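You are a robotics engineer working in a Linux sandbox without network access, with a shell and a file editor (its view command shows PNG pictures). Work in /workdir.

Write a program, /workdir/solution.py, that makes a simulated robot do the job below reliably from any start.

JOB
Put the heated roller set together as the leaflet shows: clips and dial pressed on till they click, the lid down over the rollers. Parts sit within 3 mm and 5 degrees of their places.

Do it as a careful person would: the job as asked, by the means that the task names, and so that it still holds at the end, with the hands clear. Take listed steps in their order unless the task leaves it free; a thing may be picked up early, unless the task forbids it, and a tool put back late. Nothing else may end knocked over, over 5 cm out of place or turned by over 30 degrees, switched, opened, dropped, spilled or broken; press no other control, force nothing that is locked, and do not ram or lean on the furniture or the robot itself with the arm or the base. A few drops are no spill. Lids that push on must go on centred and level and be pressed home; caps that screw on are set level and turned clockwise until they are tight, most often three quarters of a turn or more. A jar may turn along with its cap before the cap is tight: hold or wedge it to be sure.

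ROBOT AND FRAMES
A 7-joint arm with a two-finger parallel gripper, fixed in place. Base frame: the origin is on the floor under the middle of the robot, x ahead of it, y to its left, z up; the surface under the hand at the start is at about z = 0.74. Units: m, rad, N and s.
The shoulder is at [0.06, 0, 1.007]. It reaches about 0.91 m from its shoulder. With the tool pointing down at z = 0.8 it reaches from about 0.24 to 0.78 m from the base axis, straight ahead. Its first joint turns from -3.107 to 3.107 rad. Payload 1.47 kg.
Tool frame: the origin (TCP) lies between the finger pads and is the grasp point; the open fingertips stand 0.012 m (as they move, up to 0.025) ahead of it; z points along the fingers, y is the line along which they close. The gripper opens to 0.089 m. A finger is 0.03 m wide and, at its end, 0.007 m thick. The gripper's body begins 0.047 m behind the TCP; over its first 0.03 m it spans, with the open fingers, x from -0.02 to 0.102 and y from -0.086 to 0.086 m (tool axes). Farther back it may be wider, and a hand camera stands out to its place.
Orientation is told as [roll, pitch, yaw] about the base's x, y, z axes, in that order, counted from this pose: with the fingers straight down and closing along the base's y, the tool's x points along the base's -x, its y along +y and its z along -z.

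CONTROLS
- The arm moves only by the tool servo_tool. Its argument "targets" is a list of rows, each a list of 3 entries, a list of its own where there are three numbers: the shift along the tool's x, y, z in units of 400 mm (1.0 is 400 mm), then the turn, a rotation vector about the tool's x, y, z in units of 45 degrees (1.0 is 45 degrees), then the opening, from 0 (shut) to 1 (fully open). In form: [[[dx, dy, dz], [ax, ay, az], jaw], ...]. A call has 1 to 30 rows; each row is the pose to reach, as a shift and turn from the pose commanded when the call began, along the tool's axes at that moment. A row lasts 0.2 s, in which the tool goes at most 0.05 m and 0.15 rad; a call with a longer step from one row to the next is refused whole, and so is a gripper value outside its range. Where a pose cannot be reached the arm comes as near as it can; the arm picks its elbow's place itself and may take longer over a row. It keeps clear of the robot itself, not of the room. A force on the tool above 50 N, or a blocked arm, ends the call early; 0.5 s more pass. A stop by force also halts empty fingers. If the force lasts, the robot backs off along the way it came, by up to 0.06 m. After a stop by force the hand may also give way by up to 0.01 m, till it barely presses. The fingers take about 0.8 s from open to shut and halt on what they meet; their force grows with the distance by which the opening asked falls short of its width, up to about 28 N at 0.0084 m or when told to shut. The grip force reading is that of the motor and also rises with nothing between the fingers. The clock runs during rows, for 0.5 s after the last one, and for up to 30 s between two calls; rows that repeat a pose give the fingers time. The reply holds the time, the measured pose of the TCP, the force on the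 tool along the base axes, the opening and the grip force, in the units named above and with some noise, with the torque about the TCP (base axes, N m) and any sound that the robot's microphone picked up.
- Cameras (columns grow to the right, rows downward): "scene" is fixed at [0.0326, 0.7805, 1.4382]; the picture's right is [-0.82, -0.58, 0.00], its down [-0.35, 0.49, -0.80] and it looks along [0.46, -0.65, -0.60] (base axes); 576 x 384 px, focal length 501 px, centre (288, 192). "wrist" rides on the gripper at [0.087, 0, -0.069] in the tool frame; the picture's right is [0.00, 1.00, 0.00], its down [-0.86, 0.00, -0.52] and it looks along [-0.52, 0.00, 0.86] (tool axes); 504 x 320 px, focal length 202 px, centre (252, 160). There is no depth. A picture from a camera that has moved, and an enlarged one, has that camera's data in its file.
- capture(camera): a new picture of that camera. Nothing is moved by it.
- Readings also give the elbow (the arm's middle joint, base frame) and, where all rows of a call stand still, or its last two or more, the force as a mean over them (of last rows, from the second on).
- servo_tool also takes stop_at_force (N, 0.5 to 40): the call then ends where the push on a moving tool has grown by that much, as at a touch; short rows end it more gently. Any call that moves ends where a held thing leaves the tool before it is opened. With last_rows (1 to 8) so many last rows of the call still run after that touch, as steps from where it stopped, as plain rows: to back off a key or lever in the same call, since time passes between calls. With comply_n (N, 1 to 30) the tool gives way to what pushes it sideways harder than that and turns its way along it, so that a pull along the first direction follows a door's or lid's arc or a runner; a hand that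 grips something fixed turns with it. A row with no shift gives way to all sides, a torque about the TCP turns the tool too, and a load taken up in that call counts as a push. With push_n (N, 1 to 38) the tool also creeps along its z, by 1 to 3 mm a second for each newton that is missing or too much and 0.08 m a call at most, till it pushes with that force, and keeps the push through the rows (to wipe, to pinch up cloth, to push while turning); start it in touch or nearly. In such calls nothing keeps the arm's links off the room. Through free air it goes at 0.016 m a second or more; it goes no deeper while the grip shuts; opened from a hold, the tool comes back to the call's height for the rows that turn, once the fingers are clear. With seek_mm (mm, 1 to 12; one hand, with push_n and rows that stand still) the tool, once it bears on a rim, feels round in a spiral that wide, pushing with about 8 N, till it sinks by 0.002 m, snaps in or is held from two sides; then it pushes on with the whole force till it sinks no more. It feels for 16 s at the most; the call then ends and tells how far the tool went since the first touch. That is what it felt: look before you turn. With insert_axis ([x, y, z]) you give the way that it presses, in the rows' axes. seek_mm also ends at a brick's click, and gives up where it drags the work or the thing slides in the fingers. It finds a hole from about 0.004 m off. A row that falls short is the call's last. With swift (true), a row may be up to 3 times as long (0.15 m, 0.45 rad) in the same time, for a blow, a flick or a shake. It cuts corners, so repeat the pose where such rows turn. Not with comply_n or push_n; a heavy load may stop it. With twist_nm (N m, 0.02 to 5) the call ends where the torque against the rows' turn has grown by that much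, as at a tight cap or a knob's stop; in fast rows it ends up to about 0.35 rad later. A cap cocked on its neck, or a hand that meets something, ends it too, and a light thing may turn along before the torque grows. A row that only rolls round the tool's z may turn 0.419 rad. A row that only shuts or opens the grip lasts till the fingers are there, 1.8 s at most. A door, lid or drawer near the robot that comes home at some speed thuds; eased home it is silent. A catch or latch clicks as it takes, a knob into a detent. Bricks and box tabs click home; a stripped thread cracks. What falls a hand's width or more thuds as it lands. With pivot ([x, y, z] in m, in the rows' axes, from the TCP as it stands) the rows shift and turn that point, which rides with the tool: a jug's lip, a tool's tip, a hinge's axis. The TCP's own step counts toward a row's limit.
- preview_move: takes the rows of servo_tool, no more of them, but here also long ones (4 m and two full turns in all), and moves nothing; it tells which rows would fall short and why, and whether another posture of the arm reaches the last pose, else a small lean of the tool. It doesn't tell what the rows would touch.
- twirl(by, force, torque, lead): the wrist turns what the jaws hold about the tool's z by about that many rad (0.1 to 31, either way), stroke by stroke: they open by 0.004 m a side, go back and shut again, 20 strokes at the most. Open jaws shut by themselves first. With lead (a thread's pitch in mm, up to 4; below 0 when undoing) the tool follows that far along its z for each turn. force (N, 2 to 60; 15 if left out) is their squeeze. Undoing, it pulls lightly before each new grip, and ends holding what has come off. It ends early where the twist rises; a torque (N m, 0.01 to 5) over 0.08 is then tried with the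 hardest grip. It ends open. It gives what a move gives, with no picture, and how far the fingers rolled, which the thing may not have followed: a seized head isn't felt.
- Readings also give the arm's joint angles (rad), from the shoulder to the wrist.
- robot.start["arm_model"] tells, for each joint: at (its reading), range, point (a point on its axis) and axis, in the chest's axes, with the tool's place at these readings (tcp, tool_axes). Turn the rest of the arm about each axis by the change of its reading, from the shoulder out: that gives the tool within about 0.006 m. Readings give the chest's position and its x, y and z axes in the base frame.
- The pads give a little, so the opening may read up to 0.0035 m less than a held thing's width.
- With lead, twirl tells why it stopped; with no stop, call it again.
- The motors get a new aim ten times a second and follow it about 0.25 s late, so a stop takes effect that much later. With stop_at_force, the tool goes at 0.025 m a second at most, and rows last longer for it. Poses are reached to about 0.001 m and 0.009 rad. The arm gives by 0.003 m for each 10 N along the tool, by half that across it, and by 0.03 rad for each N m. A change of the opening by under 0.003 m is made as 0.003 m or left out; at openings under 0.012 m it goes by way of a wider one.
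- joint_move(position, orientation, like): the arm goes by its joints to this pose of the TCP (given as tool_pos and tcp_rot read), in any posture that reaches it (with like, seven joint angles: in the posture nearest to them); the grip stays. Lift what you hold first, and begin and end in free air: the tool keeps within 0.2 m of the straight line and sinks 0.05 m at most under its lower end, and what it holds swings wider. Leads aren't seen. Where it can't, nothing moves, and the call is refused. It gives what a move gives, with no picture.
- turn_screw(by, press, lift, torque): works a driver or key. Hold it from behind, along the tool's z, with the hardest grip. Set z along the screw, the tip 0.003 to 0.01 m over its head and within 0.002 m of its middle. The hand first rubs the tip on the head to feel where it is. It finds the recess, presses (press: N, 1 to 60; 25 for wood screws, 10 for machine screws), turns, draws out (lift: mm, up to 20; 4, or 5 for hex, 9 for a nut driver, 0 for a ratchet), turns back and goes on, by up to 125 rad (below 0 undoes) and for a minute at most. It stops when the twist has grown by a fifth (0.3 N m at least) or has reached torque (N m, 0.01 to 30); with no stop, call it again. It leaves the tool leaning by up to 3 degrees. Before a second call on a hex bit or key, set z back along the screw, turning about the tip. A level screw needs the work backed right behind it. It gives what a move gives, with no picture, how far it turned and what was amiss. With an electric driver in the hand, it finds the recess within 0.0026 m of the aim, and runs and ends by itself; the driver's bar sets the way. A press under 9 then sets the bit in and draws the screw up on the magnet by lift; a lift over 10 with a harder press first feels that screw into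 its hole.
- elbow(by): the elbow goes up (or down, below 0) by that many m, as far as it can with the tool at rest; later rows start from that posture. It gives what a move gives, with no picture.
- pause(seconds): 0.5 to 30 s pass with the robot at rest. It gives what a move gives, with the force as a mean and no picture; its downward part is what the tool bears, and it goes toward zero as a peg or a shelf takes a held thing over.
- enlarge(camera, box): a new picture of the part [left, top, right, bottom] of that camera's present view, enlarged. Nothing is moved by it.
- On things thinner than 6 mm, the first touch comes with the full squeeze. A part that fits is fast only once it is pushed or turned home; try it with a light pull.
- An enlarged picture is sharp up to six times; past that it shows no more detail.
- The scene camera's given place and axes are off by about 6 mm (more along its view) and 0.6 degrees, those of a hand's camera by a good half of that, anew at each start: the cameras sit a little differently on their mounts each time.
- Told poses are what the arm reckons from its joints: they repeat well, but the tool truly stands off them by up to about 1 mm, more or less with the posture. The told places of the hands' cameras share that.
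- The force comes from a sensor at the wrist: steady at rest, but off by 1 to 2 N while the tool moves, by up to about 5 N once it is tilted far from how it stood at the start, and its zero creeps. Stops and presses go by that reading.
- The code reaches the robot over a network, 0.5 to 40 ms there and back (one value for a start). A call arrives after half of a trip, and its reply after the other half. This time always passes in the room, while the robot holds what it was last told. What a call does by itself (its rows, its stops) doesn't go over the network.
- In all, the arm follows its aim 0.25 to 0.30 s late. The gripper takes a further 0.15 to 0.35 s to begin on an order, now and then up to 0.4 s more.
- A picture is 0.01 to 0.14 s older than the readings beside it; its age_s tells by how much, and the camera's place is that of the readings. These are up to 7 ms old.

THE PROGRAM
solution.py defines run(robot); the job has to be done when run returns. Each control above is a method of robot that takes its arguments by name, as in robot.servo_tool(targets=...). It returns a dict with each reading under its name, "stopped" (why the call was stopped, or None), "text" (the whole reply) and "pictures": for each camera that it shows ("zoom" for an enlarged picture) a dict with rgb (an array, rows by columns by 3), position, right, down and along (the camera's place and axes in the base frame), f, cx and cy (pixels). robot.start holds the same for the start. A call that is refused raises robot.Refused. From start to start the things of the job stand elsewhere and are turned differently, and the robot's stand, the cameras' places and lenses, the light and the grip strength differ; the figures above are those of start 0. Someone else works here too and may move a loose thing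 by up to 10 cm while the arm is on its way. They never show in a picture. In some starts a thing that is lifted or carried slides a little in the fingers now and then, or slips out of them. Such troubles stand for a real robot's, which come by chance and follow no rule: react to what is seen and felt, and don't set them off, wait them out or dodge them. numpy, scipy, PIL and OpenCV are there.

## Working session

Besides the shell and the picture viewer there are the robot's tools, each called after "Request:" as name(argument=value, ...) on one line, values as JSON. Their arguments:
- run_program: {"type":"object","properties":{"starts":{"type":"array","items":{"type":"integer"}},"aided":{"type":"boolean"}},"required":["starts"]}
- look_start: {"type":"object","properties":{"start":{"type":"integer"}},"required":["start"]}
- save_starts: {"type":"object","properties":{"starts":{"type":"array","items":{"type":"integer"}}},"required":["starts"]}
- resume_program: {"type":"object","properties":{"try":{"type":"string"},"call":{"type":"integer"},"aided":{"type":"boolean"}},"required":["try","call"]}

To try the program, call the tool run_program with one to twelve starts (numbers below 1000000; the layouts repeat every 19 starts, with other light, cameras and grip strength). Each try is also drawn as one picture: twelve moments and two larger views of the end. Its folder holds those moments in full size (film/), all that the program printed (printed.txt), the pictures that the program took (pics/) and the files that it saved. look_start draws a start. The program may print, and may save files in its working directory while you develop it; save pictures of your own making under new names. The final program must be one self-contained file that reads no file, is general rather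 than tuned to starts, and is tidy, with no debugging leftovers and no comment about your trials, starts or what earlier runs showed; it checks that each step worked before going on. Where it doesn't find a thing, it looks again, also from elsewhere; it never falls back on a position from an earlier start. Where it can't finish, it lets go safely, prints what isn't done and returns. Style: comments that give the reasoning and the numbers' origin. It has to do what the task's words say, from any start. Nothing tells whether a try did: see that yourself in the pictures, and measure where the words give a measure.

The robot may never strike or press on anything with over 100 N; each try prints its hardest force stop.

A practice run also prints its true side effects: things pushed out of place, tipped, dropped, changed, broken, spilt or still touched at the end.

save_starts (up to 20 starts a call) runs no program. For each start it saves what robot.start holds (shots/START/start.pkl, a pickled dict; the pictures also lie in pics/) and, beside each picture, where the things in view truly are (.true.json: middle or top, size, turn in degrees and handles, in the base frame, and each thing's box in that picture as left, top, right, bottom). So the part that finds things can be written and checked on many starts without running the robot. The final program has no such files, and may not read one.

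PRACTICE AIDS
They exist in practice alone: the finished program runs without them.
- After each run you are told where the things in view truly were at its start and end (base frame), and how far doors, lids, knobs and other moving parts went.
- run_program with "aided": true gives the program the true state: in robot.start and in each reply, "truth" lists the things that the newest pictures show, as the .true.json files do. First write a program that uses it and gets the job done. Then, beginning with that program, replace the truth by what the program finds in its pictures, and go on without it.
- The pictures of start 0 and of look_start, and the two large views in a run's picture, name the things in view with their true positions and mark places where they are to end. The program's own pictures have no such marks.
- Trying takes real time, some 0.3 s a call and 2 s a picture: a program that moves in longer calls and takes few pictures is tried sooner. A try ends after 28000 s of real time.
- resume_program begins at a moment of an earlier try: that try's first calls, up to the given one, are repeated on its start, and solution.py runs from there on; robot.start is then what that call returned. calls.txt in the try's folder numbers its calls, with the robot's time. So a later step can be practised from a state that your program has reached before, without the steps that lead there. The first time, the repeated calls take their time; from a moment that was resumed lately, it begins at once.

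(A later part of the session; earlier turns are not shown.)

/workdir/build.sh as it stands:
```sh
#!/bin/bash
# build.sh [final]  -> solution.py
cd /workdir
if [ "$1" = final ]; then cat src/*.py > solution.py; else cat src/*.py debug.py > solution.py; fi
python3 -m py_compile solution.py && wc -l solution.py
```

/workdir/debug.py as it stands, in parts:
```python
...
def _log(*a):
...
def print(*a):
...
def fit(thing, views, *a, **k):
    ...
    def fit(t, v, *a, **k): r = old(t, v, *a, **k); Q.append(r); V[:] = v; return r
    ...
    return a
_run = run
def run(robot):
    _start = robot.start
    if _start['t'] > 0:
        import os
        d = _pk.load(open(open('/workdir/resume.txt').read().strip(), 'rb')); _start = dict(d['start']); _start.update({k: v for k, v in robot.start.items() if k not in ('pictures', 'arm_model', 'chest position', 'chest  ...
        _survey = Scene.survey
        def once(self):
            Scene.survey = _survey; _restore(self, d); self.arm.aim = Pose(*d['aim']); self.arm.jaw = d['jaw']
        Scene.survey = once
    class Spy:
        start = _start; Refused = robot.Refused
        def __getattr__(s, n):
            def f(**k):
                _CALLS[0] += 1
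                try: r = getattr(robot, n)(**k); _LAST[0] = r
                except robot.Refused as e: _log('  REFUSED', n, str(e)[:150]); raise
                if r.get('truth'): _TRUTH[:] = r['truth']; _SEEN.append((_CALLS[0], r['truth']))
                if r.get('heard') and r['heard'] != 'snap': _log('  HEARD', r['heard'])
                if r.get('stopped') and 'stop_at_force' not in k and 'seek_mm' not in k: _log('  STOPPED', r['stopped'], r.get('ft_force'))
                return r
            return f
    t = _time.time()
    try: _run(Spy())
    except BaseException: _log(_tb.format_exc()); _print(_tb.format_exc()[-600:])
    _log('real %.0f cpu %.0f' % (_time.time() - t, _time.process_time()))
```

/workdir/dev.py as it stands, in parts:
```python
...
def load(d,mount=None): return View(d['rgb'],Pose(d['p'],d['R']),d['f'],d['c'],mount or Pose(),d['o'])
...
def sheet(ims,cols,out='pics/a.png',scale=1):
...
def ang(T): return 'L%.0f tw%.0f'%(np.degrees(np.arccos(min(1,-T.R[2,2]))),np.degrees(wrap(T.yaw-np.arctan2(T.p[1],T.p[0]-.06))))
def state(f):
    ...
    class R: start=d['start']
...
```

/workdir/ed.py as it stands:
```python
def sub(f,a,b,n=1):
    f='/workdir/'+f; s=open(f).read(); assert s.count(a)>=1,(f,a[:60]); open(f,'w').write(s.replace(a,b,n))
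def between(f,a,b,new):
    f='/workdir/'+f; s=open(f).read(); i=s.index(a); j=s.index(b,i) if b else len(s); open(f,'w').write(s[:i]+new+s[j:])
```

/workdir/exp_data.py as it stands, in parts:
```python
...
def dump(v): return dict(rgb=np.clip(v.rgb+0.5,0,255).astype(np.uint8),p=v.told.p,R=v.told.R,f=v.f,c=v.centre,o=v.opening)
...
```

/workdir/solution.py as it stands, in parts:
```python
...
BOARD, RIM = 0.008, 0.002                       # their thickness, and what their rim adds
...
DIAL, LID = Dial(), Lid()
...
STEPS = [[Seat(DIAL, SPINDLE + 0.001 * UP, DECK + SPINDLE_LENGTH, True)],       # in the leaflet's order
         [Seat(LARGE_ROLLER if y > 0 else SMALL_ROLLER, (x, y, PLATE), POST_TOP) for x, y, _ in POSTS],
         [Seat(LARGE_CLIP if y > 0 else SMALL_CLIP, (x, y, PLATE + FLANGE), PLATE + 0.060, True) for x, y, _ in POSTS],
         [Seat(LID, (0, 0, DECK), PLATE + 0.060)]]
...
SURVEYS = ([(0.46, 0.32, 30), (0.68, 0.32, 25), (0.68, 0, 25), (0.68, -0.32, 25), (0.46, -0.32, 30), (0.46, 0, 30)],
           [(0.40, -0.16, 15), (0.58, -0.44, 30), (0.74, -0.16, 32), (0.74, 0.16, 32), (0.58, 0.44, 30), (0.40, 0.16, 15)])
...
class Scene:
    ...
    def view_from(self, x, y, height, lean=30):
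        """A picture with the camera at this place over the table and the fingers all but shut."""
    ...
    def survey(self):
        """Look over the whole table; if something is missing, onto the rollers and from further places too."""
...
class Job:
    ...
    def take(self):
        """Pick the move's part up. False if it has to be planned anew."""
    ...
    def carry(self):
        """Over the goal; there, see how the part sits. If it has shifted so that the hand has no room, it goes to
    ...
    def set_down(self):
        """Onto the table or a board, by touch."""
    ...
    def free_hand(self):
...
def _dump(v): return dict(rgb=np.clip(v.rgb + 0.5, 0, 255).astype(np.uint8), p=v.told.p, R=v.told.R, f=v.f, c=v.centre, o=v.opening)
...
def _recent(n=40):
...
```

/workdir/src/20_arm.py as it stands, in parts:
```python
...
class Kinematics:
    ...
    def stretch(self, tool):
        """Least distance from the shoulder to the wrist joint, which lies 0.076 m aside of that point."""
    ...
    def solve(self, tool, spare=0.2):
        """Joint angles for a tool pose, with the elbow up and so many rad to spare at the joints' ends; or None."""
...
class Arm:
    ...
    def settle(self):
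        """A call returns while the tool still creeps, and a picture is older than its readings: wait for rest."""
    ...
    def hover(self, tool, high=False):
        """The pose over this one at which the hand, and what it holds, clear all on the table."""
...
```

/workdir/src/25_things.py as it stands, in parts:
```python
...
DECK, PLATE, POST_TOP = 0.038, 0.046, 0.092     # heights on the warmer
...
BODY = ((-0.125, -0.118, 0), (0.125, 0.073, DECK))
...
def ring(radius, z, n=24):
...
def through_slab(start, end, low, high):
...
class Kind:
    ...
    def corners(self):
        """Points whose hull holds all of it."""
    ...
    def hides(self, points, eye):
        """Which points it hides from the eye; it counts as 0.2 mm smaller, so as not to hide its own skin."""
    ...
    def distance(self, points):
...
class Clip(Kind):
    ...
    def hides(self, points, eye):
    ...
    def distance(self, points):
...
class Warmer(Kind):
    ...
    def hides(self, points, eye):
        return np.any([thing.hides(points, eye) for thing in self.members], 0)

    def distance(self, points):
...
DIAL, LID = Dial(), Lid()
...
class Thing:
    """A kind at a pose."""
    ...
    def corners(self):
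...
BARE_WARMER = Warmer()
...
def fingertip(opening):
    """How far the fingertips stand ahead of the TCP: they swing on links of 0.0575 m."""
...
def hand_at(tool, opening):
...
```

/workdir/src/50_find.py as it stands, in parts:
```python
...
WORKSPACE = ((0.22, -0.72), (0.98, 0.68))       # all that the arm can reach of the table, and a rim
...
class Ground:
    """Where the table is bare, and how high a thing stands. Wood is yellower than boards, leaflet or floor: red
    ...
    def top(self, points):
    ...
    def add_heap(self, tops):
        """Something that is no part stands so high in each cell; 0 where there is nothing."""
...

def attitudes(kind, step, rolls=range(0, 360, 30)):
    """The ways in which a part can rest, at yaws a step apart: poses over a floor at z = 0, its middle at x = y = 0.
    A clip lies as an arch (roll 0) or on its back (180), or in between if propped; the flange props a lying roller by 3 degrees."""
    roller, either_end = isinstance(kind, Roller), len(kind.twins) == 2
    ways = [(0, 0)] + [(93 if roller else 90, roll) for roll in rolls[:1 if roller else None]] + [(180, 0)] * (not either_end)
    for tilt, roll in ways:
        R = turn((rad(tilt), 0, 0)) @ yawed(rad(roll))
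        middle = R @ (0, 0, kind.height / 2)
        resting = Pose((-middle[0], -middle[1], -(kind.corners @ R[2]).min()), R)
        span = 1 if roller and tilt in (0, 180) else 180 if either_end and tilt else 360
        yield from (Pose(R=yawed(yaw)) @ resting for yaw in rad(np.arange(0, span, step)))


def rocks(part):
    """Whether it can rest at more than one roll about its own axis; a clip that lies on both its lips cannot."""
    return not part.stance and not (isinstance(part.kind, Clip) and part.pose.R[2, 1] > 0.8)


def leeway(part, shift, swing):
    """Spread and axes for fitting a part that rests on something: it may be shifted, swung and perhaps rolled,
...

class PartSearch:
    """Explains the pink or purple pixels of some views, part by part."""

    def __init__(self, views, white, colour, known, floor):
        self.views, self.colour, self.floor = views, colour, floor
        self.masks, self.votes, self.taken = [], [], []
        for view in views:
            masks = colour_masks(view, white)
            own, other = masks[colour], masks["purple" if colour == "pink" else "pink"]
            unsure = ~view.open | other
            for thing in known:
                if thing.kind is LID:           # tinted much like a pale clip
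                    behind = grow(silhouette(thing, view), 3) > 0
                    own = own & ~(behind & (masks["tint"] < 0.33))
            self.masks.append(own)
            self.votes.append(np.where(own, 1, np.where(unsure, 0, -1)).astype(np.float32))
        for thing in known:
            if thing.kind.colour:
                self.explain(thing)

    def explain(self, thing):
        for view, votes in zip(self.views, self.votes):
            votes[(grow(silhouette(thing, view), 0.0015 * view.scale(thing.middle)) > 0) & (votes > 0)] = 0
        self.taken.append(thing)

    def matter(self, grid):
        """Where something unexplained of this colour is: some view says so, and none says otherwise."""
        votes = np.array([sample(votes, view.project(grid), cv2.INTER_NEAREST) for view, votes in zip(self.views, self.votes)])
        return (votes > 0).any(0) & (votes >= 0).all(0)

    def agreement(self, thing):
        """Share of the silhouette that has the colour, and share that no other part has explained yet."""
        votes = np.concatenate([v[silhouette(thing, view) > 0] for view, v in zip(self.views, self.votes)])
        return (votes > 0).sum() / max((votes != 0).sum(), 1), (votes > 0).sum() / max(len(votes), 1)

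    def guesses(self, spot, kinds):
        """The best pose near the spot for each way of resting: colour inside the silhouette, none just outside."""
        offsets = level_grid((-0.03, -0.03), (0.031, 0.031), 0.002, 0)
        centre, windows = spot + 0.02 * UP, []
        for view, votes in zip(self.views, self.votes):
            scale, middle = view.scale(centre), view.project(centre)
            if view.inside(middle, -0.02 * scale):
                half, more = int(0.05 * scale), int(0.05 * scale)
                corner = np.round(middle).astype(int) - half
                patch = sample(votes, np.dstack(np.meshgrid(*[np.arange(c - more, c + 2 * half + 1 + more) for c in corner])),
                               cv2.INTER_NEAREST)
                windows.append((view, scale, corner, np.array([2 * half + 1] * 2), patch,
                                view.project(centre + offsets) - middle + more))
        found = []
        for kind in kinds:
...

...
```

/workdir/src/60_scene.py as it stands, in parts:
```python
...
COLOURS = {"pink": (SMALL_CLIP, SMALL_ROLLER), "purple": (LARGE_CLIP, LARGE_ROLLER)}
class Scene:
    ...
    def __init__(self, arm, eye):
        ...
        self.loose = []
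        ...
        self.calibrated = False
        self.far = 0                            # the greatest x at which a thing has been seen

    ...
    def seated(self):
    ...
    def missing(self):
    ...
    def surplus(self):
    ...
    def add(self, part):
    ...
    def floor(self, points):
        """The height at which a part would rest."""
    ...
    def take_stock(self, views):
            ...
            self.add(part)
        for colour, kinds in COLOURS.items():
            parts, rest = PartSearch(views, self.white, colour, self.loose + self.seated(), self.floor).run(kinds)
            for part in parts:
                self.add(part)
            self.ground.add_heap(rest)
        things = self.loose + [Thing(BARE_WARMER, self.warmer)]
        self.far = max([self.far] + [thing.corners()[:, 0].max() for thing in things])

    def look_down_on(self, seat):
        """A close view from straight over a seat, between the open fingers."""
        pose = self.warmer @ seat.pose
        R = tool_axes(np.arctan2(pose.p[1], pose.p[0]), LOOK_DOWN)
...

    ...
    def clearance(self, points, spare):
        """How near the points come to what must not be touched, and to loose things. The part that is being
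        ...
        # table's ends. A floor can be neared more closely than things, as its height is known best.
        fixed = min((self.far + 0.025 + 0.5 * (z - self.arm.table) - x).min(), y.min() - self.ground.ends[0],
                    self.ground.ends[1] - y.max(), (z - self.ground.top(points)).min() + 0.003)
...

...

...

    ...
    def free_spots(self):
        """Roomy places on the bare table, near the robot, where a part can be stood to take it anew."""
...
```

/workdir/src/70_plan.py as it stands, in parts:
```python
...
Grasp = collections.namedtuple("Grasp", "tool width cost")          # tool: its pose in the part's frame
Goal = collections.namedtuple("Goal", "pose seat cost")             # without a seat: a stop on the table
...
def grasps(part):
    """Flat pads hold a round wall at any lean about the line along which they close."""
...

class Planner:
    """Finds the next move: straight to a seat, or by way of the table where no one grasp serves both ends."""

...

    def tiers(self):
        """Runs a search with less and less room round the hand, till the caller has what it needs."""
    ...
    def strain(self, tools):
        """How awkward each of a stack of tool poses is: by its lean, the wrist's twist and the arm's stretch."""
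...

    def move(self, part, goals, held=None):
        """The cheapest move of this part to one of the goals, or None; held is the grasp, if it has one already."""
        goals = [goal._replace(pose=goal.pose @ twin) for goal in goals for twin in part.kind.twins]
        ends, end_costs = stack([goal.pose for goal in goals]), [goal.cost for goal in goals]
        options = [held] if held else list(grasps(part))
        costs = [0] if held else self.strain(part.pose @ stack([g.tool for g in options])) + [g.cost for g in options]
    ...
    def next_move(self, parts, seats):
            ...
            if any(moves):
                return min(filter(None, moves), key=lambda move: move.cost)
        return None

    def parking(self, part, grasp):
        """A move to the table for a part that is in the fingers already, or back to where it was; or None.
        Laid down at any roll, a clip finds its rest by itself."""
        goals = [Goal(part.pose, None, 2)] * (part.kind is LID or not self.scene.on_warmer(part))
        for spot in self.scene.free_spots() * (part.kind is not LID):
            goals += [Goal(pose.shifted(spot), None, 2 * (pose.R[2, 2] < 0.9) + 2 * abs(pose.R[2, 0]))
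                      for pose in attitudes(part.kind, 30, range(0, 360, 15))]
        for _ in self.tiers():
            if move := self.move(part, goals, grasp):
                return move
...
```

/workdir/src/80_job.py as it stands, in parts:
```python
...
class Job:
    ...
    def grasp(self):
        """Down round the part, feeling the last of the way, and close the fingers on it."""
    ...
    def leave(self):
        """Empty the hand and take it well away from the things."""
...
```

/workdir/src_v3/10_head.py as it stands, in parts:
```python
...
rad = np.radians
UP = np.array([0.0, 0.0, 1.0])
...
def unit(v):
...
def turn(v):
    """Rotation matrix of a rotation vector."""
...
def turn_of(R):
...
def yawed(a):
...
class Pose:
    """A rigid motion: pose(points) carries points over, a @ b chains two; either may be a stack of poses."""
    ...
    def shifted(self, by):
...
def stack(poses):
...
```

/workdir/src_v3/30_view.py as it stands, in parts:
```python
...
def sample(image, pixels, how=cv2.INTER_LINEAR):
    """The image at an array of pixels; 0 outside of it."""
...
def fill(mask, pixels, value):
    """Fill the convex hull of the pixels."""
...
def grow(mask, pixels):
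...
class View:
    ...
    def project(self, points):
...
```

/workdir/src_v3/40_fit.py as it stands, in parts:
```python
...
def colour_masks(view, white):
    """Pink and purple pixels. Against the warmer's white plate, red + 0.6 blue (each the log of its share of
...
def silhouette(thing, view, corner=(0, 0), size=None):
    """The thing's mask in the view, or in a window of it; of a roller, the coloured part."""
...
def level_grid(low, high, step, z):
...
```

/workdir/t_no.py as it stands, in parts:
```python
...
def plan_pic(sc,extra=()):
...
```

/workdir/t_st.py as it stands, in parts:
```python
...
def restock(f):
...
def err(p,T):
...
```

View /workdir/pics/a.png

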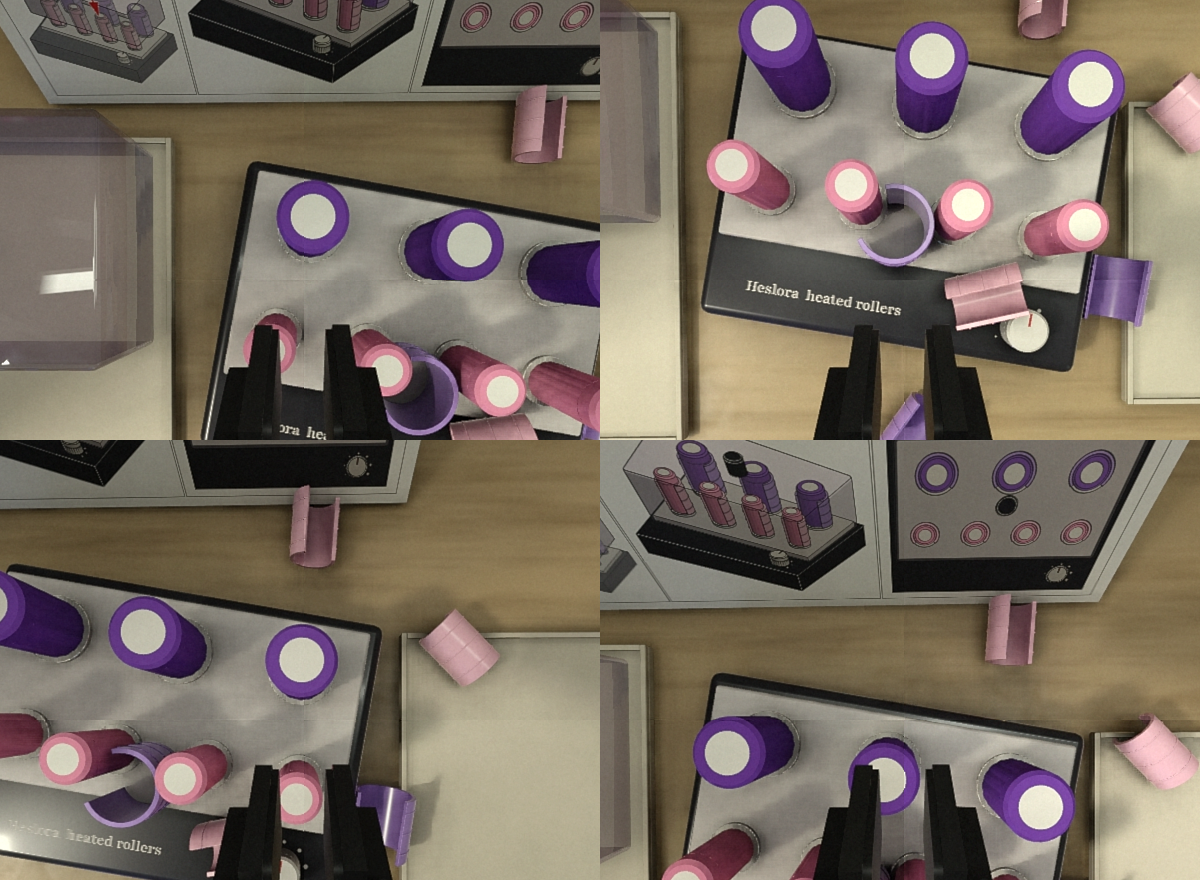

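```bash
cd /workdir; cat > /tmp/e.py <<'EOF'
import sys; sys.path.insert(0,'/workdir')
from ed import *
sub('debug.py',"d = _pk.load(open(open('/workdir/resume.txt').read().strip(), 'rb'))","words = open('/workdir/resume.txt').read().split(); d = _pk.load(open(words[0], 'rb'))")
sub('debug.py',"self.arm.aim = Pose(*d['aim']); self.arm.jaw = d['jaw']\n","\n            if len(words) > 1: self.loose = []; self.arm.settle(); _survey(self)\n            else: self.arm.aim = Pose(*d['aim']); self.arm.jaw = d['jaw']\n")
sub('debug.py',"_run = run\n","""_w = Job.work; _SAME = []
def _w2(self):
    try: _w(self)
    except Trouble as t:
        _SAME.append((str(t), len(self.scene.filled)))
        if _SAME[-1][0].startswith('no ') and _SAME[-3:] == _SAME[-1:] * 3: _log('PRINT Looking again GIVEUP', t); return
        raise
Job.work = _w2
_run = run
""")
EOF
python3 /tmp/e.py; ./build.sh; echo "/workdir/runs/022_start64/m0235.pkl survey" > resume.txt; tail -2 runs/023_start64/calls.txt; head -2 runs/023_start64/calls.txt
```

```text
2156 solution.py
514 583.7 s enlarge
515 583.8 s enlarge
1 1.5 s servo_tool
2 6.3 s joint_move
```

Request:
resume_program(try="023_start64", call=515, aided=true)

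```text
start 64: the program ran to its end; ended at 2121 s after 994 calls; force stops 0; side effects: none; picture: runs/024_start64/film.png
truly, at the start (base frame, m): roller warmer middle [0.691, -0.006, 0.786], turned -100.0 degrees; large roller middle [0.565, 0.39, 0.778], turned -90.0 degrees; large roller middle [0.551, 0.191, 0.778], turned -45.0 degrees; large roller middle [0.616, 0.308, 0.778], turned 24.0 degrees; small roller middle [0.503, 0.364, 0.77], turned -6.0 degrees; small roller middle [0.502, 0.289, 0.77], turned 15.0 degrees; small roller middle [0.632, 0.37, 0.778], turned -90.0 degrees; small roller middle [0.633, 0.223, 0.778], turned -90.0 degrees; warmer lid middle [0.75, 0.295, 0.799], turned -90.0 degrees; large roller clip middle [0.571, -0.27, 0.765], turned 175.0 degrees; large roller clip middle [0.412, -0.408, 0.757], turned -172.0 degrees; large roller clip middle [0.674, -0.188, 0.765], turned -95.0 degrees; small roller clip middle [0.586, -0.332, 0.77], turned -160.0 degrees; small roller clip middle [0.595, -0.203, 0.77], turned -110.0 degrees; small roller clip middle [0.669, -0.391, 0.761], turned 64.0 degrees; small roller clip middle [0.726, -0.32, 0.761], turned 125.0 degrees
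truly, at the end (base frame, m): roller warmer middle [0.688, -0.008, 0.786], turned -99.0 degrees; large roller middle [0.756, 0.06, 0.816], turned -109.0 degrees; large roller middle [0.743, -0.017, 0.816], turned -57.0 degrees; large roller middle [0.731, -0.093, 0.816], turned 3.0 degrees; small roller middle [0.681, 0.023, 0.816], turned -23.0 degrees; small roller middle [0.663, -0.092, 0.816], turned -22.0 degrees; small roller middle [0.671, -0.034, 0.816], turned -121.0 degrees; small roller middle [0.691, 0.08, 0.816], turned -105.0 degrees; warmer lid middle [0.75, 0.295, 0.799], turned -90.0 degrees; large roller clip middle [0.746, -0.017, 0.812], turned -99.0 degrees; large roller clip middle [0.759, 0.06, 0.812], turned -99.0 degrees; large roller clip middle [0.734, -0.094, 0.812], turned -100.0 degrees; small roller clip middle [0.674, -0.035, 0.812], turned -99.0 degrees; small roller clip middle [0.666, -0.092, 0.812], turned -98.0 degrees; small roller clip middle [0.693, 0.079, 0.812], turned -96.0 degrees; small roller clip middle [0.837, -0.101, 0.753], turned 86.0 degrees
Looking again: the small clip does not go on.
Looking again: the small clip does not go on.
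Looking again: the warmer is not where it was.
Looking again: no small clip can be brought to its place.
Looking again: no small clip can be brought to its place.
Not done; not in place: 1 x small clip, 1 x lid
```

```bash
cd /workdir; grep -E "STOCK|MOVE|Looking|NOFIT|FOLLOWS|SEEK|look .* q0.[0-6]" runs/024_start64/log.txt | sed -E 's/ table 0.7.*minq/ minq/; s/ cost / c/; s/ +/ /g' | cut -c1-128 | head -64
```

```text
[39] STOCK missing {'large clip': 1} loose 7 minq 0.64
[88] STOCK missing {'large clip': 1} loose 7 minq 0.65
[99] MOVE small clip [ 0.6256 -0.0514 0.7985] st0 c3.5 m0.004 L41 tw28 w0.044 -> table [ 0.444 -0.206 0.7571] up0 L9 tw31 5s
[116] MOVE small clip [ 0.444 -0.228 0.7571] st0 c1.1 m0.004 L35 tw-59 w0.032 -> seat [ 0.6633 -0.0896 0.7903] up1 L55 tw-2 2s
[141] MOVE small clip! [ 0.6636 -0.0898 0.8123] st-1 c2.9 m0.004 L50 tw-2 w0.032 -> table [0.492 0.066 0.7571] up0 L40 tw-98 8s
[162] MOVE small clip! [0.492 0.088 0.7571] st0 c1.1 m0.004 L35 tw78 w0.032 -> seat [ 0.6636 -0.0898 0.7903] up1 L55 tw-2 2s
[185] MOVE small clip [0.4036 0.1294 0.7564] st0 c1.1 m0.004 L35 tw-45 w0.032 -> seat [0.6936 0.0817 0.7904] up1 L55 tw-48 2s
[203] SEEK [ -1. -0.6 -54.2] F[-1. -1. -0.] TEXT it sank and bears again, or is held from two sides; [-1.1 -0.5]
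[210] MOVE small clip! [0.694 0.0819 0.812 ] st-1 c2.9 m0.004 L50 tw-18 w0.032 -> table [0.492 0.066 0.7571] up0 L40 tw-98 7s
[232] MOVE small clip! [0.492 0.088 0.7571] st0 c1.1 m0.004 L35 tw78 w0.032 -> seat [ 0.6737 -0.0323 0.79 ] up1 L55 tw-7 2s
[252] SEEK [-1.5 3.6 -1.4] F[ 1. -2. 5.] TEXT [-1.3 3.5]
[261] SEEK [-1. 0.2 -1.8] F[-1. -1. -1.] TEXT it sank and bears again, or is held from two sides; [-1. 0.2]
[270] SEEK [-2.4 1.9 -0.8] F[ 3. -3. 7.] TEXT [-1.8 1.6]
[273] PRINT Looking again: the small clip does not go on.
[317] STOCK missing {'large clip': 1} loose 6 minq 0.75
[366] STOCK missing {'large clip': 1} loose 6 minq 0.66
[377] MOVE small clip! [ 0.4408 -0.2267 0.7562] st0 c1.1 m0.004 L35 tw0 w0.032 -> seat [0.6831 0.0249 0.7903] up1 L55 tw-14 2s
[394] SEEK [ 0.8 0.5 -0.9] F[-14. -8. 10.] TEXT [-1.2 -0.6]
[404] SEEK [-0.4 0.2 -0.8] F[-1. 1. 6.] TEXT [-0.5 0.5]
[413] SEEK [-0.1 -0.3 -0.7] F[1. 4. 6.] TEXT [0.1 0.5]
[416] PRINT Looking again: the small clip does not go on.
[461] STOCK missing {'large clip': 1} loose 6 minq 0.75
[510] STOCK missing {'large clip': 1} loose 6 minq 0.64
[520] MOVE small clip! [ 0.4411 -0.2257 0.7562] st0 c1.0 m0.004 L35 tw0 w0.032 -> seat [0.693 0.0826 0.7902] up1 L55 tw-18 2s
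[541] MOVE small clip [ 0.7507 -0.2022 0.7596] st0 c1.9 m0.004 L50 tw61 w0.032 -> table [ 0.472 -0.112 0.7852] up-1 L40 tw-73 4s
[559] MOVE small clip [ 0.472 -0.112 0.7632] st-1 c0.1 m0.004 L0 tw-60 w0.032 -> seat [0.683 0.0249 0.8333] up-1 L0 tw3 2s
[577] SEEK [-3.7 -2.5 -2. ] F[ 7. 12. 4.] TEXT [-2.6 -0.8]
[582] PRINT Looking again: the warmer is not where it was.
[628] STOCK missing {'large clip': 1} loose 5 minq 0.71
[676] STOCK missing {} loose 6 minq 0.65
[676] MOVE large clip [0.6683 0.0093 0.8102] st1 c0.5 m0.004 L6 tw-109 w0.042 -> seat [ 0.7299 -0.0936 0.7902] up1 L0 tw14 0s
[701] MOVE small clip [ 0.471 -0.1118 0.7621] st1 c0.0 m0.004 L0 tw-14 w0.032 -> seat [ 0.671 -0.0345 0.7907] up1 L0 tw-6 2s
[723] MOVE large clip [ 0.5258 -0.0106 0.761 ] st0 c2.0 m0.004 L50 tw-36 w0.042 -> table [0.464 0.092 0.7852] up-1 L40 tw-100 3s
[740] MOVE large clip [0.464 0.092 0.7632] st-1 c0.1 m0.004 L10 tw62 w0.042 -> seat [ 0.7428 -0.0164 0.8349] up-1 L10 tw-23 0s
[763] MOVE large clip [ 0.6279 -0.149 0.7627] st0 c3.2 m0.004 L3 tw-81 w0.044 -> table [0.4796 0.0724 0.7621] up-0 L27 tw32 9s
[781] MOVE large clip [0.464 0.088 0.7621] st0 c1.9 m0.004 L45 tw-57 w0.042 -> table [0.428 0.256 0.7852] up-1 L45 tw57 2s
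[799] MOVE large clip [0.428 0.256 0.7632] st-1 c0.1 m0.004 L10 tw55 w0.042 -> seat [0.7554 0.0602 0.8343] up-1 L10 tw-14 0s
[828] MOVE large clip! [0.7551 0.0601 0.8129] st-1 c4.7 m0.004 L10 tw-14 w0.042 -> table [0.464 0.088 0.7852] up-1 L10 tw-57 12s
[849] MOVE large clip! [0.464 0.088 0.7632] st-1 c3.9 m0.004 L50 tw-59 w0.042 -> table [ 0.4364 -0.2316 0.7621] up0 L40 tw-103 1
[869] MOVE large clip! [ 0.452 -0.216 0.7621] st0 c1.9 m0.004 L45 tw73 w0.042 -> table [0.464 0.088 0.7412] up1 L45 tw-59 2s
[889] MOVE large clip! [0.464 0.088 0.7632] st1 c0.1 m0.004 L10 tw-57 w0.042 -> seat [0.7551 0.0601 0.7909] up1 L10 tw-14 0s
[912] PRINT Looking again: no small clip can be brought to its place.
[952] STOCK missing {} loose 2 minq 0.74
[952] PRINT Looking again: no small clip can be brought to its place.
[989] STOCK missing {} loose 2 minq 0.77
[989] PRINT Looking again GIVEUP no small clip can be brought to its place
```

```bash
cd /workdir; cat > t_55.py <<'EOF'
from t_no import *
f=sorted(glob.glob('runs/024_start64/m*.pkl'))[-1]; job=state(f); sc=job.scene; P=job.planner
part=[t for t in sc.loose if t.kind.colour][0]; print(part.middle, part.pose.R[:,2],part.pose.R[:,1], sc.far, part.quality)
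G=list(grasps(part)); T=part.pose@stack([g.tool for g in G]); c=P.strain(T); print(len(G),np.isfinite(c).sum(), P.kin.stretch(T).min())
for k in np.argsort(c)[:8]:
    t=part.pose@G[k].tool; H=hand_at(t,G[k].width+.007); gap=H[:,2]-sc.ground.top(H); print(ang(t),G[k].width,'st %.3f'%P.kin.stretch(t),'c %.1f'%c[k],np.array(sc.clearance(H,part.middle)),gap.min(),P.kin.solve(t,.3) is not None,P.kin.solve(sc.arm.hover(t),.3) is not None)
sheet([plan_pic(sc)],1,scale=.6)
EOF
python3 t_55.py
```

```text
[ 0.8358 -0.102   0.7558] [ 0.9969 -0.0782 -0.0007] [ 0.0378  0.4902 -0.8708] 0.8590396206550088 1.0
228 84 0.5415502753216996
L30 tw3 0.0318 st 0.586 c 0.2 [-0.0157  0.01  ] 0.007158730648235245 True True
L30 tw3 0.0318 st 0.586 c 0.2 [-0.0177  0.01  ] 0.003158731727403996 True True
L25 tw3 0.0318 st 0.601 c 0.2 [-0.0079  0.01  ] 0.007184827304246966 True True
L25 tw3 0.0318 st 0.601 c 0.2 [-0.0105  0.01  ] 0.0031848283834157165 True True
L30 tw3 0.0318 st 0.593 c 0.3 [-0.0113  0.01  ] 0.007153588699986391 True True
L30 tw3 0.0318 st 0.593 c 0.3 [-0.0113  0.01  ] 0.0031535897791552525 True True
L30 tw3 0.0318 st 0.600 c 0.3 [-0.0049  0.01  ] 0.007148446751737647 True True
L30 tw3 0.0318 st 0.600 c 0.3 [-0.0086  0.01  ] 0.003148447830906398 True True
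```

View /workdir/pics/a.png

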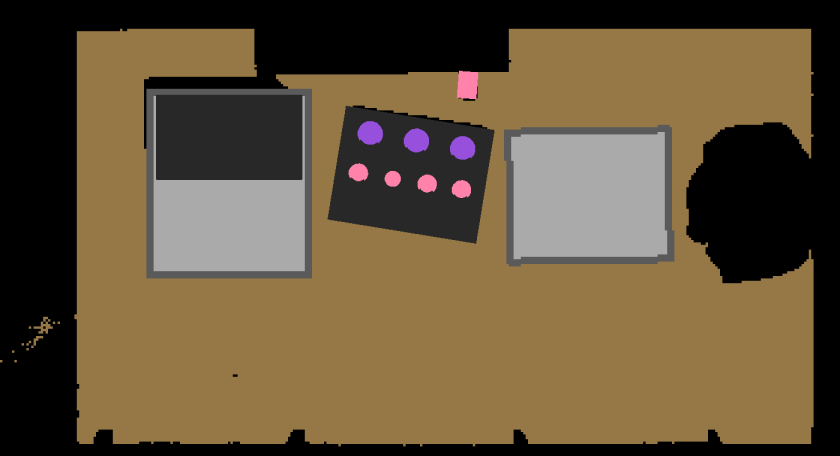

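```bash
cd /workdir; cat > /tmp/e.py <<'EOF'
import sys; sys.path.insert(0,'/workdir')
from ed import *
between('src/50_find.py','def attitudes(kind','def rocks(part)','''def attitudes(kind, step, rolls=range(0, 360, 30), tilts=(90,)):
    """The ways in which a part can rest, at yaws a step apart: poses over a floor at z = 0, its middle at x = y = 0.
    A clip lies as an arch (roll 0) or on its back (180), or in between if propped; the flange props a lying roller by 3 degrees."""
    roller, either_end = isinstance(kind, Roller), len(kind.twins) == 2
    ways = [(tilt + 3 * roller, roll) for tilt in tilts for roll in rolls[:1 if roller else None]]
    for tilt, roll in [(0, 0)] + ways + [(180, 0)] * (not either_end):
        R = turn((rad(tilt), 0, 0)) @ yawed(rad(roll))
        middle = R @ (0, 0, kind.height / 2)
        resting = Pose((-middle[0], -middle[1], -(kind.corners @ R[2]).min()), R)
        span = 1 if roller and tilt in (0, 180) else 180 if either_end and tilt == 90 else 360
        yield from (Pose(R=yawed(yaw)) @ resting for yaw in rad(np.arange(0, span, step)))


''')
between('src/50_find.py','    def explain(self, thing):','    def matter(self','''    def explain(self, thing):
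        for view, votes in zip(self.views, self.votes):
            votes[(grow(silhouette(thing, view), 0.0015 * view.scale(thing.middle)) > 0) & (votes > 0)] = 0
            if isinstance(thing.kind, Roller):
                fill(votes, view.project(thing.pose(ring(thing.kind.radius, thing.kind.height))), 0)
        self.taken.append(thing)

''')
between('src/50_find.py','    def guesses(self, spot, kinds):',None,'''    def guesses(self, spot, kinds, anyhow):
        """The best pose near the spot for each way of resting: colour inside the silhouette, none just outside."""
        offsets = np.stack([level_grid((-0.03, -0.03), (0.031, 0.031), 0.002, z) for z in (np.arange(-5, 6) * 0.004 if anyhow else [0])])
        centre, windows = spot + 0.02 * UP, []
        for view, votes in zip(self.views, self.votes):
            scale, middle = view.scale(centre), view.project(centre)
            if view.inside(middle, -0.02 * scale):
                half = int(0.05 * scale)
                corner = np.round(middle).astype(int) - half
                patch = sample(votes, np.dstack(np.meshgrid(*[np.arange(c - half, c + 3 * half + 1) for c in corner])), cv2.INTER_NEAREST)
                windows.append((view, scale, corner, np.array([2 * half + 1] * 2), patch, view.project(centre + offsets) - middle + half))
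        found = []
        for kind in kinds:
            for pose in attitudes(kind, 20, tilts=(25, 50, 70, 90)) if anyhow else attitudes(kind, 15):
                thing, score = Thing(kind, pose.shifted(spot)), np.zeros(offsets.shape[:-1])
                for view, scale, corner, size, patch, shifts in windows:
                    inside = silhouette(thing, view, corner, size)
                    pattern = (2.0 * inside - grow(inside, 0.003 * scale)).astype(np.float32)
                    score += sample(cv2.matchTemplate(patch, pattern, cv2.TM_CCORR), shifts) / scale ** 2
                at = np.unravel_index(score.argmax(), score.shape)
                found.append((score[at], Thing(kind, thing.pose.shifted(offsets[at]))))
        return [thing for _, thing in sorted(found, key=lambda f: -f[0])]

    def part_at(self, spot, kinds, anyhow):
        tried, best, best_score = [], None, 0
        near = [thing for thing in self.taken if np.linalg.norm(thing.middle - spot) < 0.1]
        for guess in self.guesses(spot, kinds, anyhow):
            if any(t.kind is guess.kind and np.linalg.norm(t.middle - guess.middle) < 0.008
                   and np.linalg.norm(turn_of(t.pose.R.T @ guess.pose.R)) < rad(25) for t in tried):
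                continue
            tried.append(guess)
            freedom = dict(spread=(0.01, 0.01, 0.01, 0.3, 0.3, 0.3), others=near) if anyhow else leeway(guess, 0.01, 0.3)
            thing = fit(guess, self.views, reaches=(0.006, 0.004, 0.003, 0.0015, 0.001), masks=self.masks, **freedom)
            coloured, fresh = self.agreement(thing)
            score = thing.quality * coloured ** 2
            if coloured > 0.8 and fresh > 0.25 and thing.quality > 0.4 and score > best_score:
                best, best_score = thing, score
            if len(tried) == (20 if anyhow else 6):
                break
        return best

    def run(self, kinds, anyhow=0):
        """The parts that rest on the floor; or up to so many that may lean or be wedged anyhow, and half hidden."""
        heights = np.arange(0.008, 0.11, 0.008) if anyhow else np.array([0.012, 0.024])
        parts, done, step = [], np.zeros(self.grid.shape[:2], bool), Ground.STEP
        for _ in range(3 + anyhow if anyhow else 30):
            levels = np.array([self.matter(self.grid + z * UP) for z in heights], np.float32)
            depth = cv2.distanceTransform(levels.any(0).astype(np.uint8), cv2.DIST_L2, 5) * step
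            done |= grow(depth > 0.045, 0.075 / step) > 0     # far wider than any huddle of parts
            dense = cv2.GaussianBlur(levels.sum(0) / 3 if anyhow else levels.max(0), (0, 0), 0.008 / step) * ~done
            at = np.unravel_index(dense.argmax(), dense.shape)
            if dense[at] < 0.33 or 0 < anyhow == len(parts):
                break
            amount = levels[:, np.linalg.norm(self.grid - self.grid[at], axis=-1) < 0.02].sum(1)
            part = self.part_at(self.grid[at] + (heights @ amount / amount.sum() - 0.018 if anyhow else 0) * UP, kinds, anyhow)
            if part:
                parts.append(part)
                self.explain(part)
            else:
                done |= np.linalg.norm(self.grid - self.grid[at], axis=-1) < 0.03
        return parts

    def rest(self):
        """The height over each cell of whatever else has this colour: the cloth, mostly."""
        levels = [self.matter(self.grid + z * UP) for z in np.arange(0.006, 0.1, 0.008)]
        solid = cv2.morphologyEx(levels[0].astype(np.uint8), cv2.MORPH_OPEN, np.ones((3, 3)))
        return solid * (self.grid[..., 2] + 0.006 + 0.008 * np.sum(levels, 0))
''')
sub('src/50_find.py','''        self.views, self.colour, self.floor = views, colour, floor
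''','''        self.views, self.grid = views, level_grid(*WORKSPACE, Ground.STEP, 0)
        self.grid[..., 2] = floor(self.grid)
''')
between('src/60_scene.py','        for colour, kinds in COLOURS.items():','    def look_down_on','''        for colour, kinds in COLOURS.items():
            search = PartSearch(views, self.white, colour, self.loose + self.seated(), self.floor)
            for part in search.run(kinds):
                self.add(part)
            for kind in kinds:
                for part in search.run([kind], self.missing()[kind.name]) if kind.name in self.missing() else ():
                    self.add(part)
            self.ground.add_heap(search.rest())
        self.far = self.far or max(thing.corners()[:, 0].max() for thing in self.loose + [Thing(BARE_WARMER, self.warmer)])

''')
sub('src/60_scene.py','# the greatest x at which a thing has been seen','# the greatest x at which a thing stood at first')
sub('src/60_scene.py','''        fixed = min((self.far + 0.025 + 0.5 * (z - self.arm.table) - x).min(), y.min()''','''        fixed = min((max(self.far, spare[0]) + 0.025 + 0.5 * (z - self.arm.table) - x).min(), y.min()''')
# rescue grasps
sub('src/70_plan.py','''class Planner:''','''def odd_grasps(part, count=1500):
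    """Any hold at all, for a part that has fallen where the usual ones have no room. The pads may cover as little
    as 4 mm of a wall or of a clip's end faces, and may be 10 degrees askew: a light part turns to suit them."""
    kind, rng = part.kind, np.random.default_rng(0)
    for _ in range(count):
        if isinstance(kind, Clip) and rng.random() < 0.5:
            point = yawed(rng.uniform(-1, 1) * (kind.half_arc - 0.3)) @ (0, kind.radius - 0.0013, kind.height / 2)
            closing, width = UP, kind.height
        else:
            point = UP * rng.uniform(kind.wall[0] + 0.004, kind.wall[1] - 0.004)
            closing, width = yawed(rng.uniform(-1, 1) * (kind.half_arc - np.pi / 2))[0], 2 * kind.radius
        y = unit(closing * rng.choice((-1, 1)) + rng.uniform(-0.12, 0.12, 3))
        down = part.pose.R.T @ np.r_[rng.normal(0, 0.5, 2), -1]
        z = unit(down - (down @ y) * y)
        R, x, depth = np.c_[np.cross(y, z), y, z], rng.uniform(-0.012, 0.012), rng.uniform(0.004, 0.012)
        yield Grasp(Pose(point - R @ (x, 0, fingertip(width) - depth), R), width, 60 * (abs(x) + 0.012 - depth))


class Planner:''')
sub('src/70_plan.py','''    def move(self, part, goals, held=None):
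        """The cheapest move of this part to one of the goals, or None; held is the grasp, if it has one already."""''','''    def move(self, part, goals, held=None, holds=grasps):
        """The cheapest move of this part to one of the goals, or None; held is the grasp, if it has one already."""''')
sub('src/70_plan.py','else list(grasps(part))','else list(holds(part))')
sub('src/70_plan.py','''                return min(filter(None, moves), key=lambda move: move.cost)
        return None
''','''                return min(filter(None, moves), key=lambda move: move.cost)
        return self.rescue(parts)

    def rescue(self, parts):
        """A move that just gets one of the parts out into the open, as it lies; or None."""
        for _, part in itertools.product(self.tiers(), parts):
            resting = Pose(-np.r_[part.middle[:2], part.corners()[:, 2].min()]) @ part.pose
            goals = [Goal(Pose(spot, yawed(a)) @ resting, None, 0) for spot in self.scene.free_spots() for a in rad(np.arange(0, 360, 45))]
            if move := part.kind is not LID and self.move(part, goals, holds=odd_grasps):
                return move
        return None
'''.replace("for _, part in itertools.product(self.tiers(), parts):","for part in (part for _ in self.tiers() for part in parts):"))
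EOF
python3 /tmp/e.py; ./build.sh; cat > t_55.py <<'EOF'
from t_no import *
from t_st import *
f=sorted(glob.glob('runs/024_start64/m*.pkl'))[-1]; job=state(f); sc=job.scene; P=job.planner; sc.far=0.82
part=[t for t in sc.loose if t.kind.colour][0]; t=time.process_time()
m=P.rescue([part]); print(time.process_time()-t, m and (m.cost,P.margin,P.brush,ang(part.pose@m.grasp.tool),m.grasp.width,m.opening,m.goal.pose.p,sc.clearance(hand_at(part.pose@m.grasp.tool,m.opening),part.middle)))
for n in ('0039','0088','0317'):
    d,job,views=restock(f'runs/024_start64/s{n}.pkl'); t=time.process_time(); job.scene.take_stock(views)
    print(n,'%.0fs'%(time.process_time()-t),dict(job.scene.missing()),dict(job.scene.surplus()),[f'{p.kind.name[0]}{p.kind.name[-4]} q{p.quality:.2f} t{np.degrees(np.arccos(p.pose.R[2,2])):.0f} e{err(p,d["truth"])[0]:.1f}' for p in job.scene.loose if p.kind.colour],flush=True)
EOF
timeout 550 python3 t_55.py
```

```text
2190 solution.py
1.5657710580000002 None
0039 28s {} {} ['sc q0.76 t90 e1.4', 'sc q0.85 t90 e2.1', 'sc q0.82 t90 e1.8', 'sc q0.67 t81 e1.9', 'lc q0.74 t90 e1.5', 'lc q0.64 t86 e1.3', 'lc q0.80 t0 e1.5']
0088 65s {} {} ['sc q0.76 t90 e1.3', 'sc q0.86 t90 e2.1', 'sc q0.80 t90 e1.4', 'sc q0.75 t79 e1.8', 'lc q0.75 t90 e1.3', 'lc q0.64 t86 e1.1', 'lc q0.81 t0 e1.6']
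0317 24s {'large clip': 1} {} ['sc q0.78 t90 e1.3', 'sc q0.83 t90 e2.2', 'sc q0.84 t90 e1.3', 'lc q0.75 t90 e1.4', 'lc q0.75 t6 e1.8']
```

```bash
cd /workdir; cat > t_56.py <<'EOF'
from t_no import *
f=sorted(glob.glob('runs/024_start64/m*.pkl'))[-1]; job=state(f); sc=job.scene; P=job.planner; sc.far=0.82
part=[t for t in sc.loose if t.kind.colour][0]
G=list(odd_grasps(part,6000)); T=part.pose@stack([g.tool for g in G]); c=P.strain(T); K=np.where(np.isfinite(c))[0]; print(len(K))
C=np.array([min(sc.clearance(hand_at(part.pose@G[k].tool,G[k].width+.007),part.middle)) for k in K])
for j in np.argsort(-C)[:6]:
    k=K[j]; t=part.pose@G[k].tool; H=hand_at(t,G[k].width+.007)
    print(ang(t),G[k].width,'st %.3f'%P.kin.stretch(t),'c %.1f'%c[k],'clear %.4f'%C[j],'floor %.4f'%(H[:,2]-sc.ground.top(H)).min(),'wall %.4f'%(part.middle[0]+.025+.5*(H[:,2]-.74)-H[:,0]).min(),P.kin.solve(t,.3) is not None,P.kin.solve(sc.arm.hover(t),.3) is not None)
EOF
timeout 550 python3 t_56.py
```

```text
627
L23 tw-3 0.0318 st 0.634 c 0.7 clear 0.0051 floor 0.0021 wall 0.0093 True True
L19 tw4 0.0318 st 0.630 c 0.6 clear 0.0030 floor 0.0022 wall 0.0035 True True
L20 tw9 0.0318 st 0.627 c 0.5 clear 0.0029 floor 0.0020 wall 0.0057 True True
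L21 tw4 0.0318 st 0.633 c 0.7 clear 0.0012 floor -0.0018 wall 0.0049 True True
L20 tw6 0.0318 st 0.632 c 0.6 clear 0.0011 floor 0.0019 wall 0.0077 True True
L27 tw-2 0.0318 st 0.632 c 0.7 clear 0.0011 floor -0.0019 wall 0.0085 True True
```

```bash
cd /workdir; cat > /tmp/e.py <<'EOF'
import sys; sys.path.insert(0,'/workdir')
from ed import *
sub('src/70_plan.py','count=1500','count=12000')
between('src/50_find.py','class PartSearch:','    def guesses(self','''class PartSearch:
    """Explains the pink or purple pixels of some views, part by part. A pixel votes 1 for an unexplained thing of
    that colour along its ray, -1 against, and 0 where one might be hidden. The warmer hides only what lies beside
    it, so there are two layers of votes: 0 for things beside the warmer, 1 for things on it."""

    def __init__(self, views, white, colour, warmer, known, floor):
        self.views, self.grid = views, level_grid(*WORKSPACE, Ground.STEP, 0)
        self.grid[..., 2] = floor(self.grid)
        self.layers = (self.grid[..., 2] > warmer.pose.p[2] + DECK / 2).astype(int)
        self.masks, self.votes, self.taken = [], [], [warmer]
        for view in views:
            masks = colour_masks(view, white)
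            own, unsure = masks[colour], ~view.open | masks["purple" if colour == "pink" else "pink"]
            for thing in known:
                if thing.kind is LID:           # tinted much like a pale clip
                    behind = grow(silhouette(thing, view), 3) > 0
                    own, unsure = own & ~(behind & (masks["tint"] < 0.33)), unsure | behind
            self.masks.append(own)
            self.votes.append(np.array([np.where(own, 1, hidden - 1) for hidden in (unsure | silhouette(warmer, view), unsure * 1.0)], np.float32))
        for thing in known:
            if thing.kind.colour:
                self.explain(thing)

    def explain(self, thing):
        for view, layers in zip(self.views, self.votes):
            layers[(grow(silhouette(thing, view), 0.0015 * view.scale(thing.middle)) > 0) & (layers > 0)] = 0
            for votes in layers if isinstance(thing.kind, Roller) else ():
                fill(votes, view.project(thing.pose(ring(thing.kind.radius, thing.kind.height))), 0)
        self.taken.append(thing)

    def matter(self, height):
        """Where, so high over the floor, something unexplained of this colour is: some view says so, none says otherwise."""
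        pixels = [view.project(self.grid + height * UP) for view in self.views]
        votes = np.array([np.choose(self.layers, [sample(votes, where, cv2.INTER_NEAREST) for votes in layers])
                          for where, layers in zip(pixels, self.votes)])
        return (votes > 0).any(0) & (votes >= 0).all(0)

    def agreement(self, thing, layer):
        """Share of the silhouette that has the colour, and share that no other part has explained yet."""
        votes = np.concatenate([v[layer][silhouette(thing, view) > 0] for view, v in zip(self.views, self.votes)])
        return (votes > 0).sum() / max((votes != 0).sum(), 1), (votes > 0).sum() / max(len(votes), 1)

'''.replace("np.where(own, 1, hidden - 1) for hidden in (unsure | silhouette(warmer, view), unsure * 1.0)","np.where(own, 1, hidden - 1.0) for hidden in (unsure | silhouette(warmer, view), unsure)"))
sub('src/50_find.py','def guesses(self, spot, kinds, anyhow):','def guesses(self, spot, layer, kinds, anyhow):')
sub('src/50_find.py','patch = sample(votes, np.dstack','patch = sample(votes[layer], np.dstack')
sub('src/50_find.py','def part_at(self, spot, kinds, anyhow):','def part_at(self, spot, layer, kinds, anyhow):')
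sub('src/50_find.py','self.guesses(spot, kinds, anyhow)','self.guesses(spot, layer, kinds, anyhow)')
sub('src/50_find.py','self.agreement(thing)','self.agreement(thing, layer)')
sub('src/50_find.py','if np.linalg.norm(thing.middle - spot) < 0.1]','if thing.distance(spot) < 0.08]')
sub('src/50_find.py','self.matter(self.grid + z * UP) for z in heights','self.matter(z) for z in heights')
sub('src/50_find.py','self.matter(self.grid + z * UP) for z in np','self.matter(z) for z in np')
sub('src/50_find.py','''            part = self.part_at(self.grid[at] + (heights @ amount / amount.sum() - 0.018 if anyhow else 0) * UP, kinds, anyhow)
''','''            spot = self.grid[at] + (heights @ amount / amount.sum() - 0.018 if anyhow else 0) * UP
            part = self.part_at(spot, self.layers[at], kinds, anyhow)
''')
sub('src/60_scene.py','PartSearch(views, self.white, colour, self.loose','PartSearch(views, self.white, colour, Thing(BARE_WARMER, self.warmer), self.loose')
sub('src/25_things.py','''        return np.any([thing.hides(points, eye) for thing in self.members], 0)
''','''        enter, leave = through_slab(points, eye, *np.array(BODY))
        body = np.maximum(enter.max(1), 0.001) < np.minimum(leave.min(1), 1)
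        return np.any([body] + [thing.hides(points, eye) for thing in self.members], 0)
''')
EOF
python3 /tmp/e.py; ./build.sh; sed -i "s/('0039','0088','0317')/('0039','0317','0461')/" t_55.py; (timeout 550 python3 t_55.py > /tmp/r1.txt & timeout 560 python3 t_st2.py 0 022 > /tmp/r0.txt; wait); cat /tmp/r1.txt /tmp/r0.txt | cut -c1-220
```

```text
2197 solution.py
2.0218204120000003 (np.float64(1.857133303770141), 0.004, 0, 'L23 tw-3', 0.0318, 0.0458, array([0.4781, 0.0257, 0.7569]), (np.float64(0.0050074552973334826), 0.01))
0039 28s {} {} ['sc q0.76 t90 e1.4', 'sc q0.85 t90 e2.1', 'sc q0.82 t90 e1.8', 'sc q0.67 t81 e1.9', 'lc q0.64 t86 e1.2', 'lc q0.74 t90 e1.5', 'lc q0.80 t0 e1.5']
0317 16s {} {} ['sc q0.78 t90 e1.3', 'sc q0.83 t90 e2.2', 'sc q0.84 t90 e1.3', 'lc q0.66 t87 e1.3', 'lc q0.75 t90 e1.4', 'lc q0.75 t6 e1.8']
0461 15s {} {} ['sc q0.87 t90 e2.0', 'sc q0.80 t90 e1.3', 'sc q0.78 t89 e2.4', 'lc q0.63 t88 e1.4', 'lc q0.74 t90 e1.4', 'lc q0.76 t6 e2.3']
55/s0061.pkl 31s {} {} []
55/s1115.pkl 8s {} {} []
57/s0061.pkl 30s {} {} []
59/s0061.pkl 28s {} {} []
61/s0060.pkl 28s {} {} []
61/s1867.pkl 35s {'small clip': 1} {} []
63/s0059.pkl 32s {} {} []
63/s0472.pkl 18s {} {} []
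65/s0059.pkl 32s {} {} []
```

```bash
cd /workdir; cat > exp7.py <<'EOF'
def _work7(self):
    arm, sc, P = self.arm, self.scene, self.planner; sc.survey()
    def dial(): return [p for p in sc.loose if p.kind is DIAL][0]
    def shots(k):
        V = [sc.view_from(x, y, 0.4, lean) for x, y, lean in SURVEYS[0]]
        _pk.dump(dict(survey=[_dump(v) for v in V], mount=(sc.eye.mount.p, sc.eye.mount.R), warmer=(sc.warmer.p, sc.warmer.R), table=arm.table, truth=_recent(), guess=(dial().pose.p, dial().pose.R), filled=[[s in sc.filled for s in st] for st in STEPS]), open(f'd{k}.pkl', 'wb'))
        _log('DROP', [(t['centre'], t['tilt']) for t in _recent() if 'dial' in t['name']], dial().middle)
    board = dial().middle * (1, 1, 0) + (0, 0, arm.table + BOARD)
    for k, (stance, spots) in enumerate(((0, sc.free_spots()), (-1, [board]), (0, [board]), (-1, sc.free_spots()))):
        goals = [Goal(pose.shifted(s), None, 0) for s in spots for pose in attitudes(DIAL, 30) if Thing(DIAL, pose).stance == stance]
        for attempt in range(3):
            for _ in P.tiers():
                self.move = P.move(dial(), goals)
                if self.move: break
            if not self.move: _log('DROP no move', k); break
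            try:
                if self.take(): self.carry(); self.set_down(); shots(k); break
            except Trouble as t: _log('TROUBLE', t); self.free_hand()
Job.work = _work7
Job.leave = lambda self: None
EOF
./build.sh; cat exp7.py >> solution.py; grep "MOVE dial" runs/022_start*/log.txt | cut -c1-80 | head -12
```

```text
2197 solution.py
runs/022_start55/log.txt:[61] MOVE dial [ 0.6922 -0.5327  0.7572] st1 cost 1.7 m
runs/022_start55/log.txt:[80] MOVE dial [ 0.444  -0.216   0.7497] st1 cost 0.1 m
runs/022_start56/log.txt:[58] MOVE dial [ 0.7257 -0.2497  0.7574] st1 cost 0.1 m
runs/022_start57/log.txt:[61] MOVE dial [ 0.6696 -0.2945  0.7568] st1 cost 0.0 m
runs/022_start58/log.txt:[58] MOVE dial [ 0.6737 -0.3085  0.7573] st1 cost 0.1 m
runs/022_start59/log.txt:[61] MOVE dial [ 0.6818 -0.2747  0.7576] st1 cost 0.1 m
runs/022_start60/log.txt:[60] MOVE dial [ 0.7271 -0.2845  0.757 ] st1 cost 0.4 m
runs/022_start61/log.txt:[60] MOVE dial [ 0.7572 -0.1877  0.7572] st1 cost 0.5 m
runs/022_start62/log.txt:[59] MOVE dial [ 0.6443 -0.1953  0.7573] st1 cost 0.2 m
runs/022_start63/log.txt:[59] MOVE dial [ 0.6892 -0.3072  0.7574] st1 cost 0.3 m
runs/022_start63/log.txt:[106] MOVE dial [ 0.5997 -0.2881  0.7574] st1 cost 0.1 
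runs/022_start64/log.txt:[59] MOVE dial [ 0.7207 -0.209   0.7564] st1 cost 0.2 m
```

```bash
cd /workdir; echo /workdir/runs/022_start62/m0059.pkl > resume.txt
```

```text
(no output)
```

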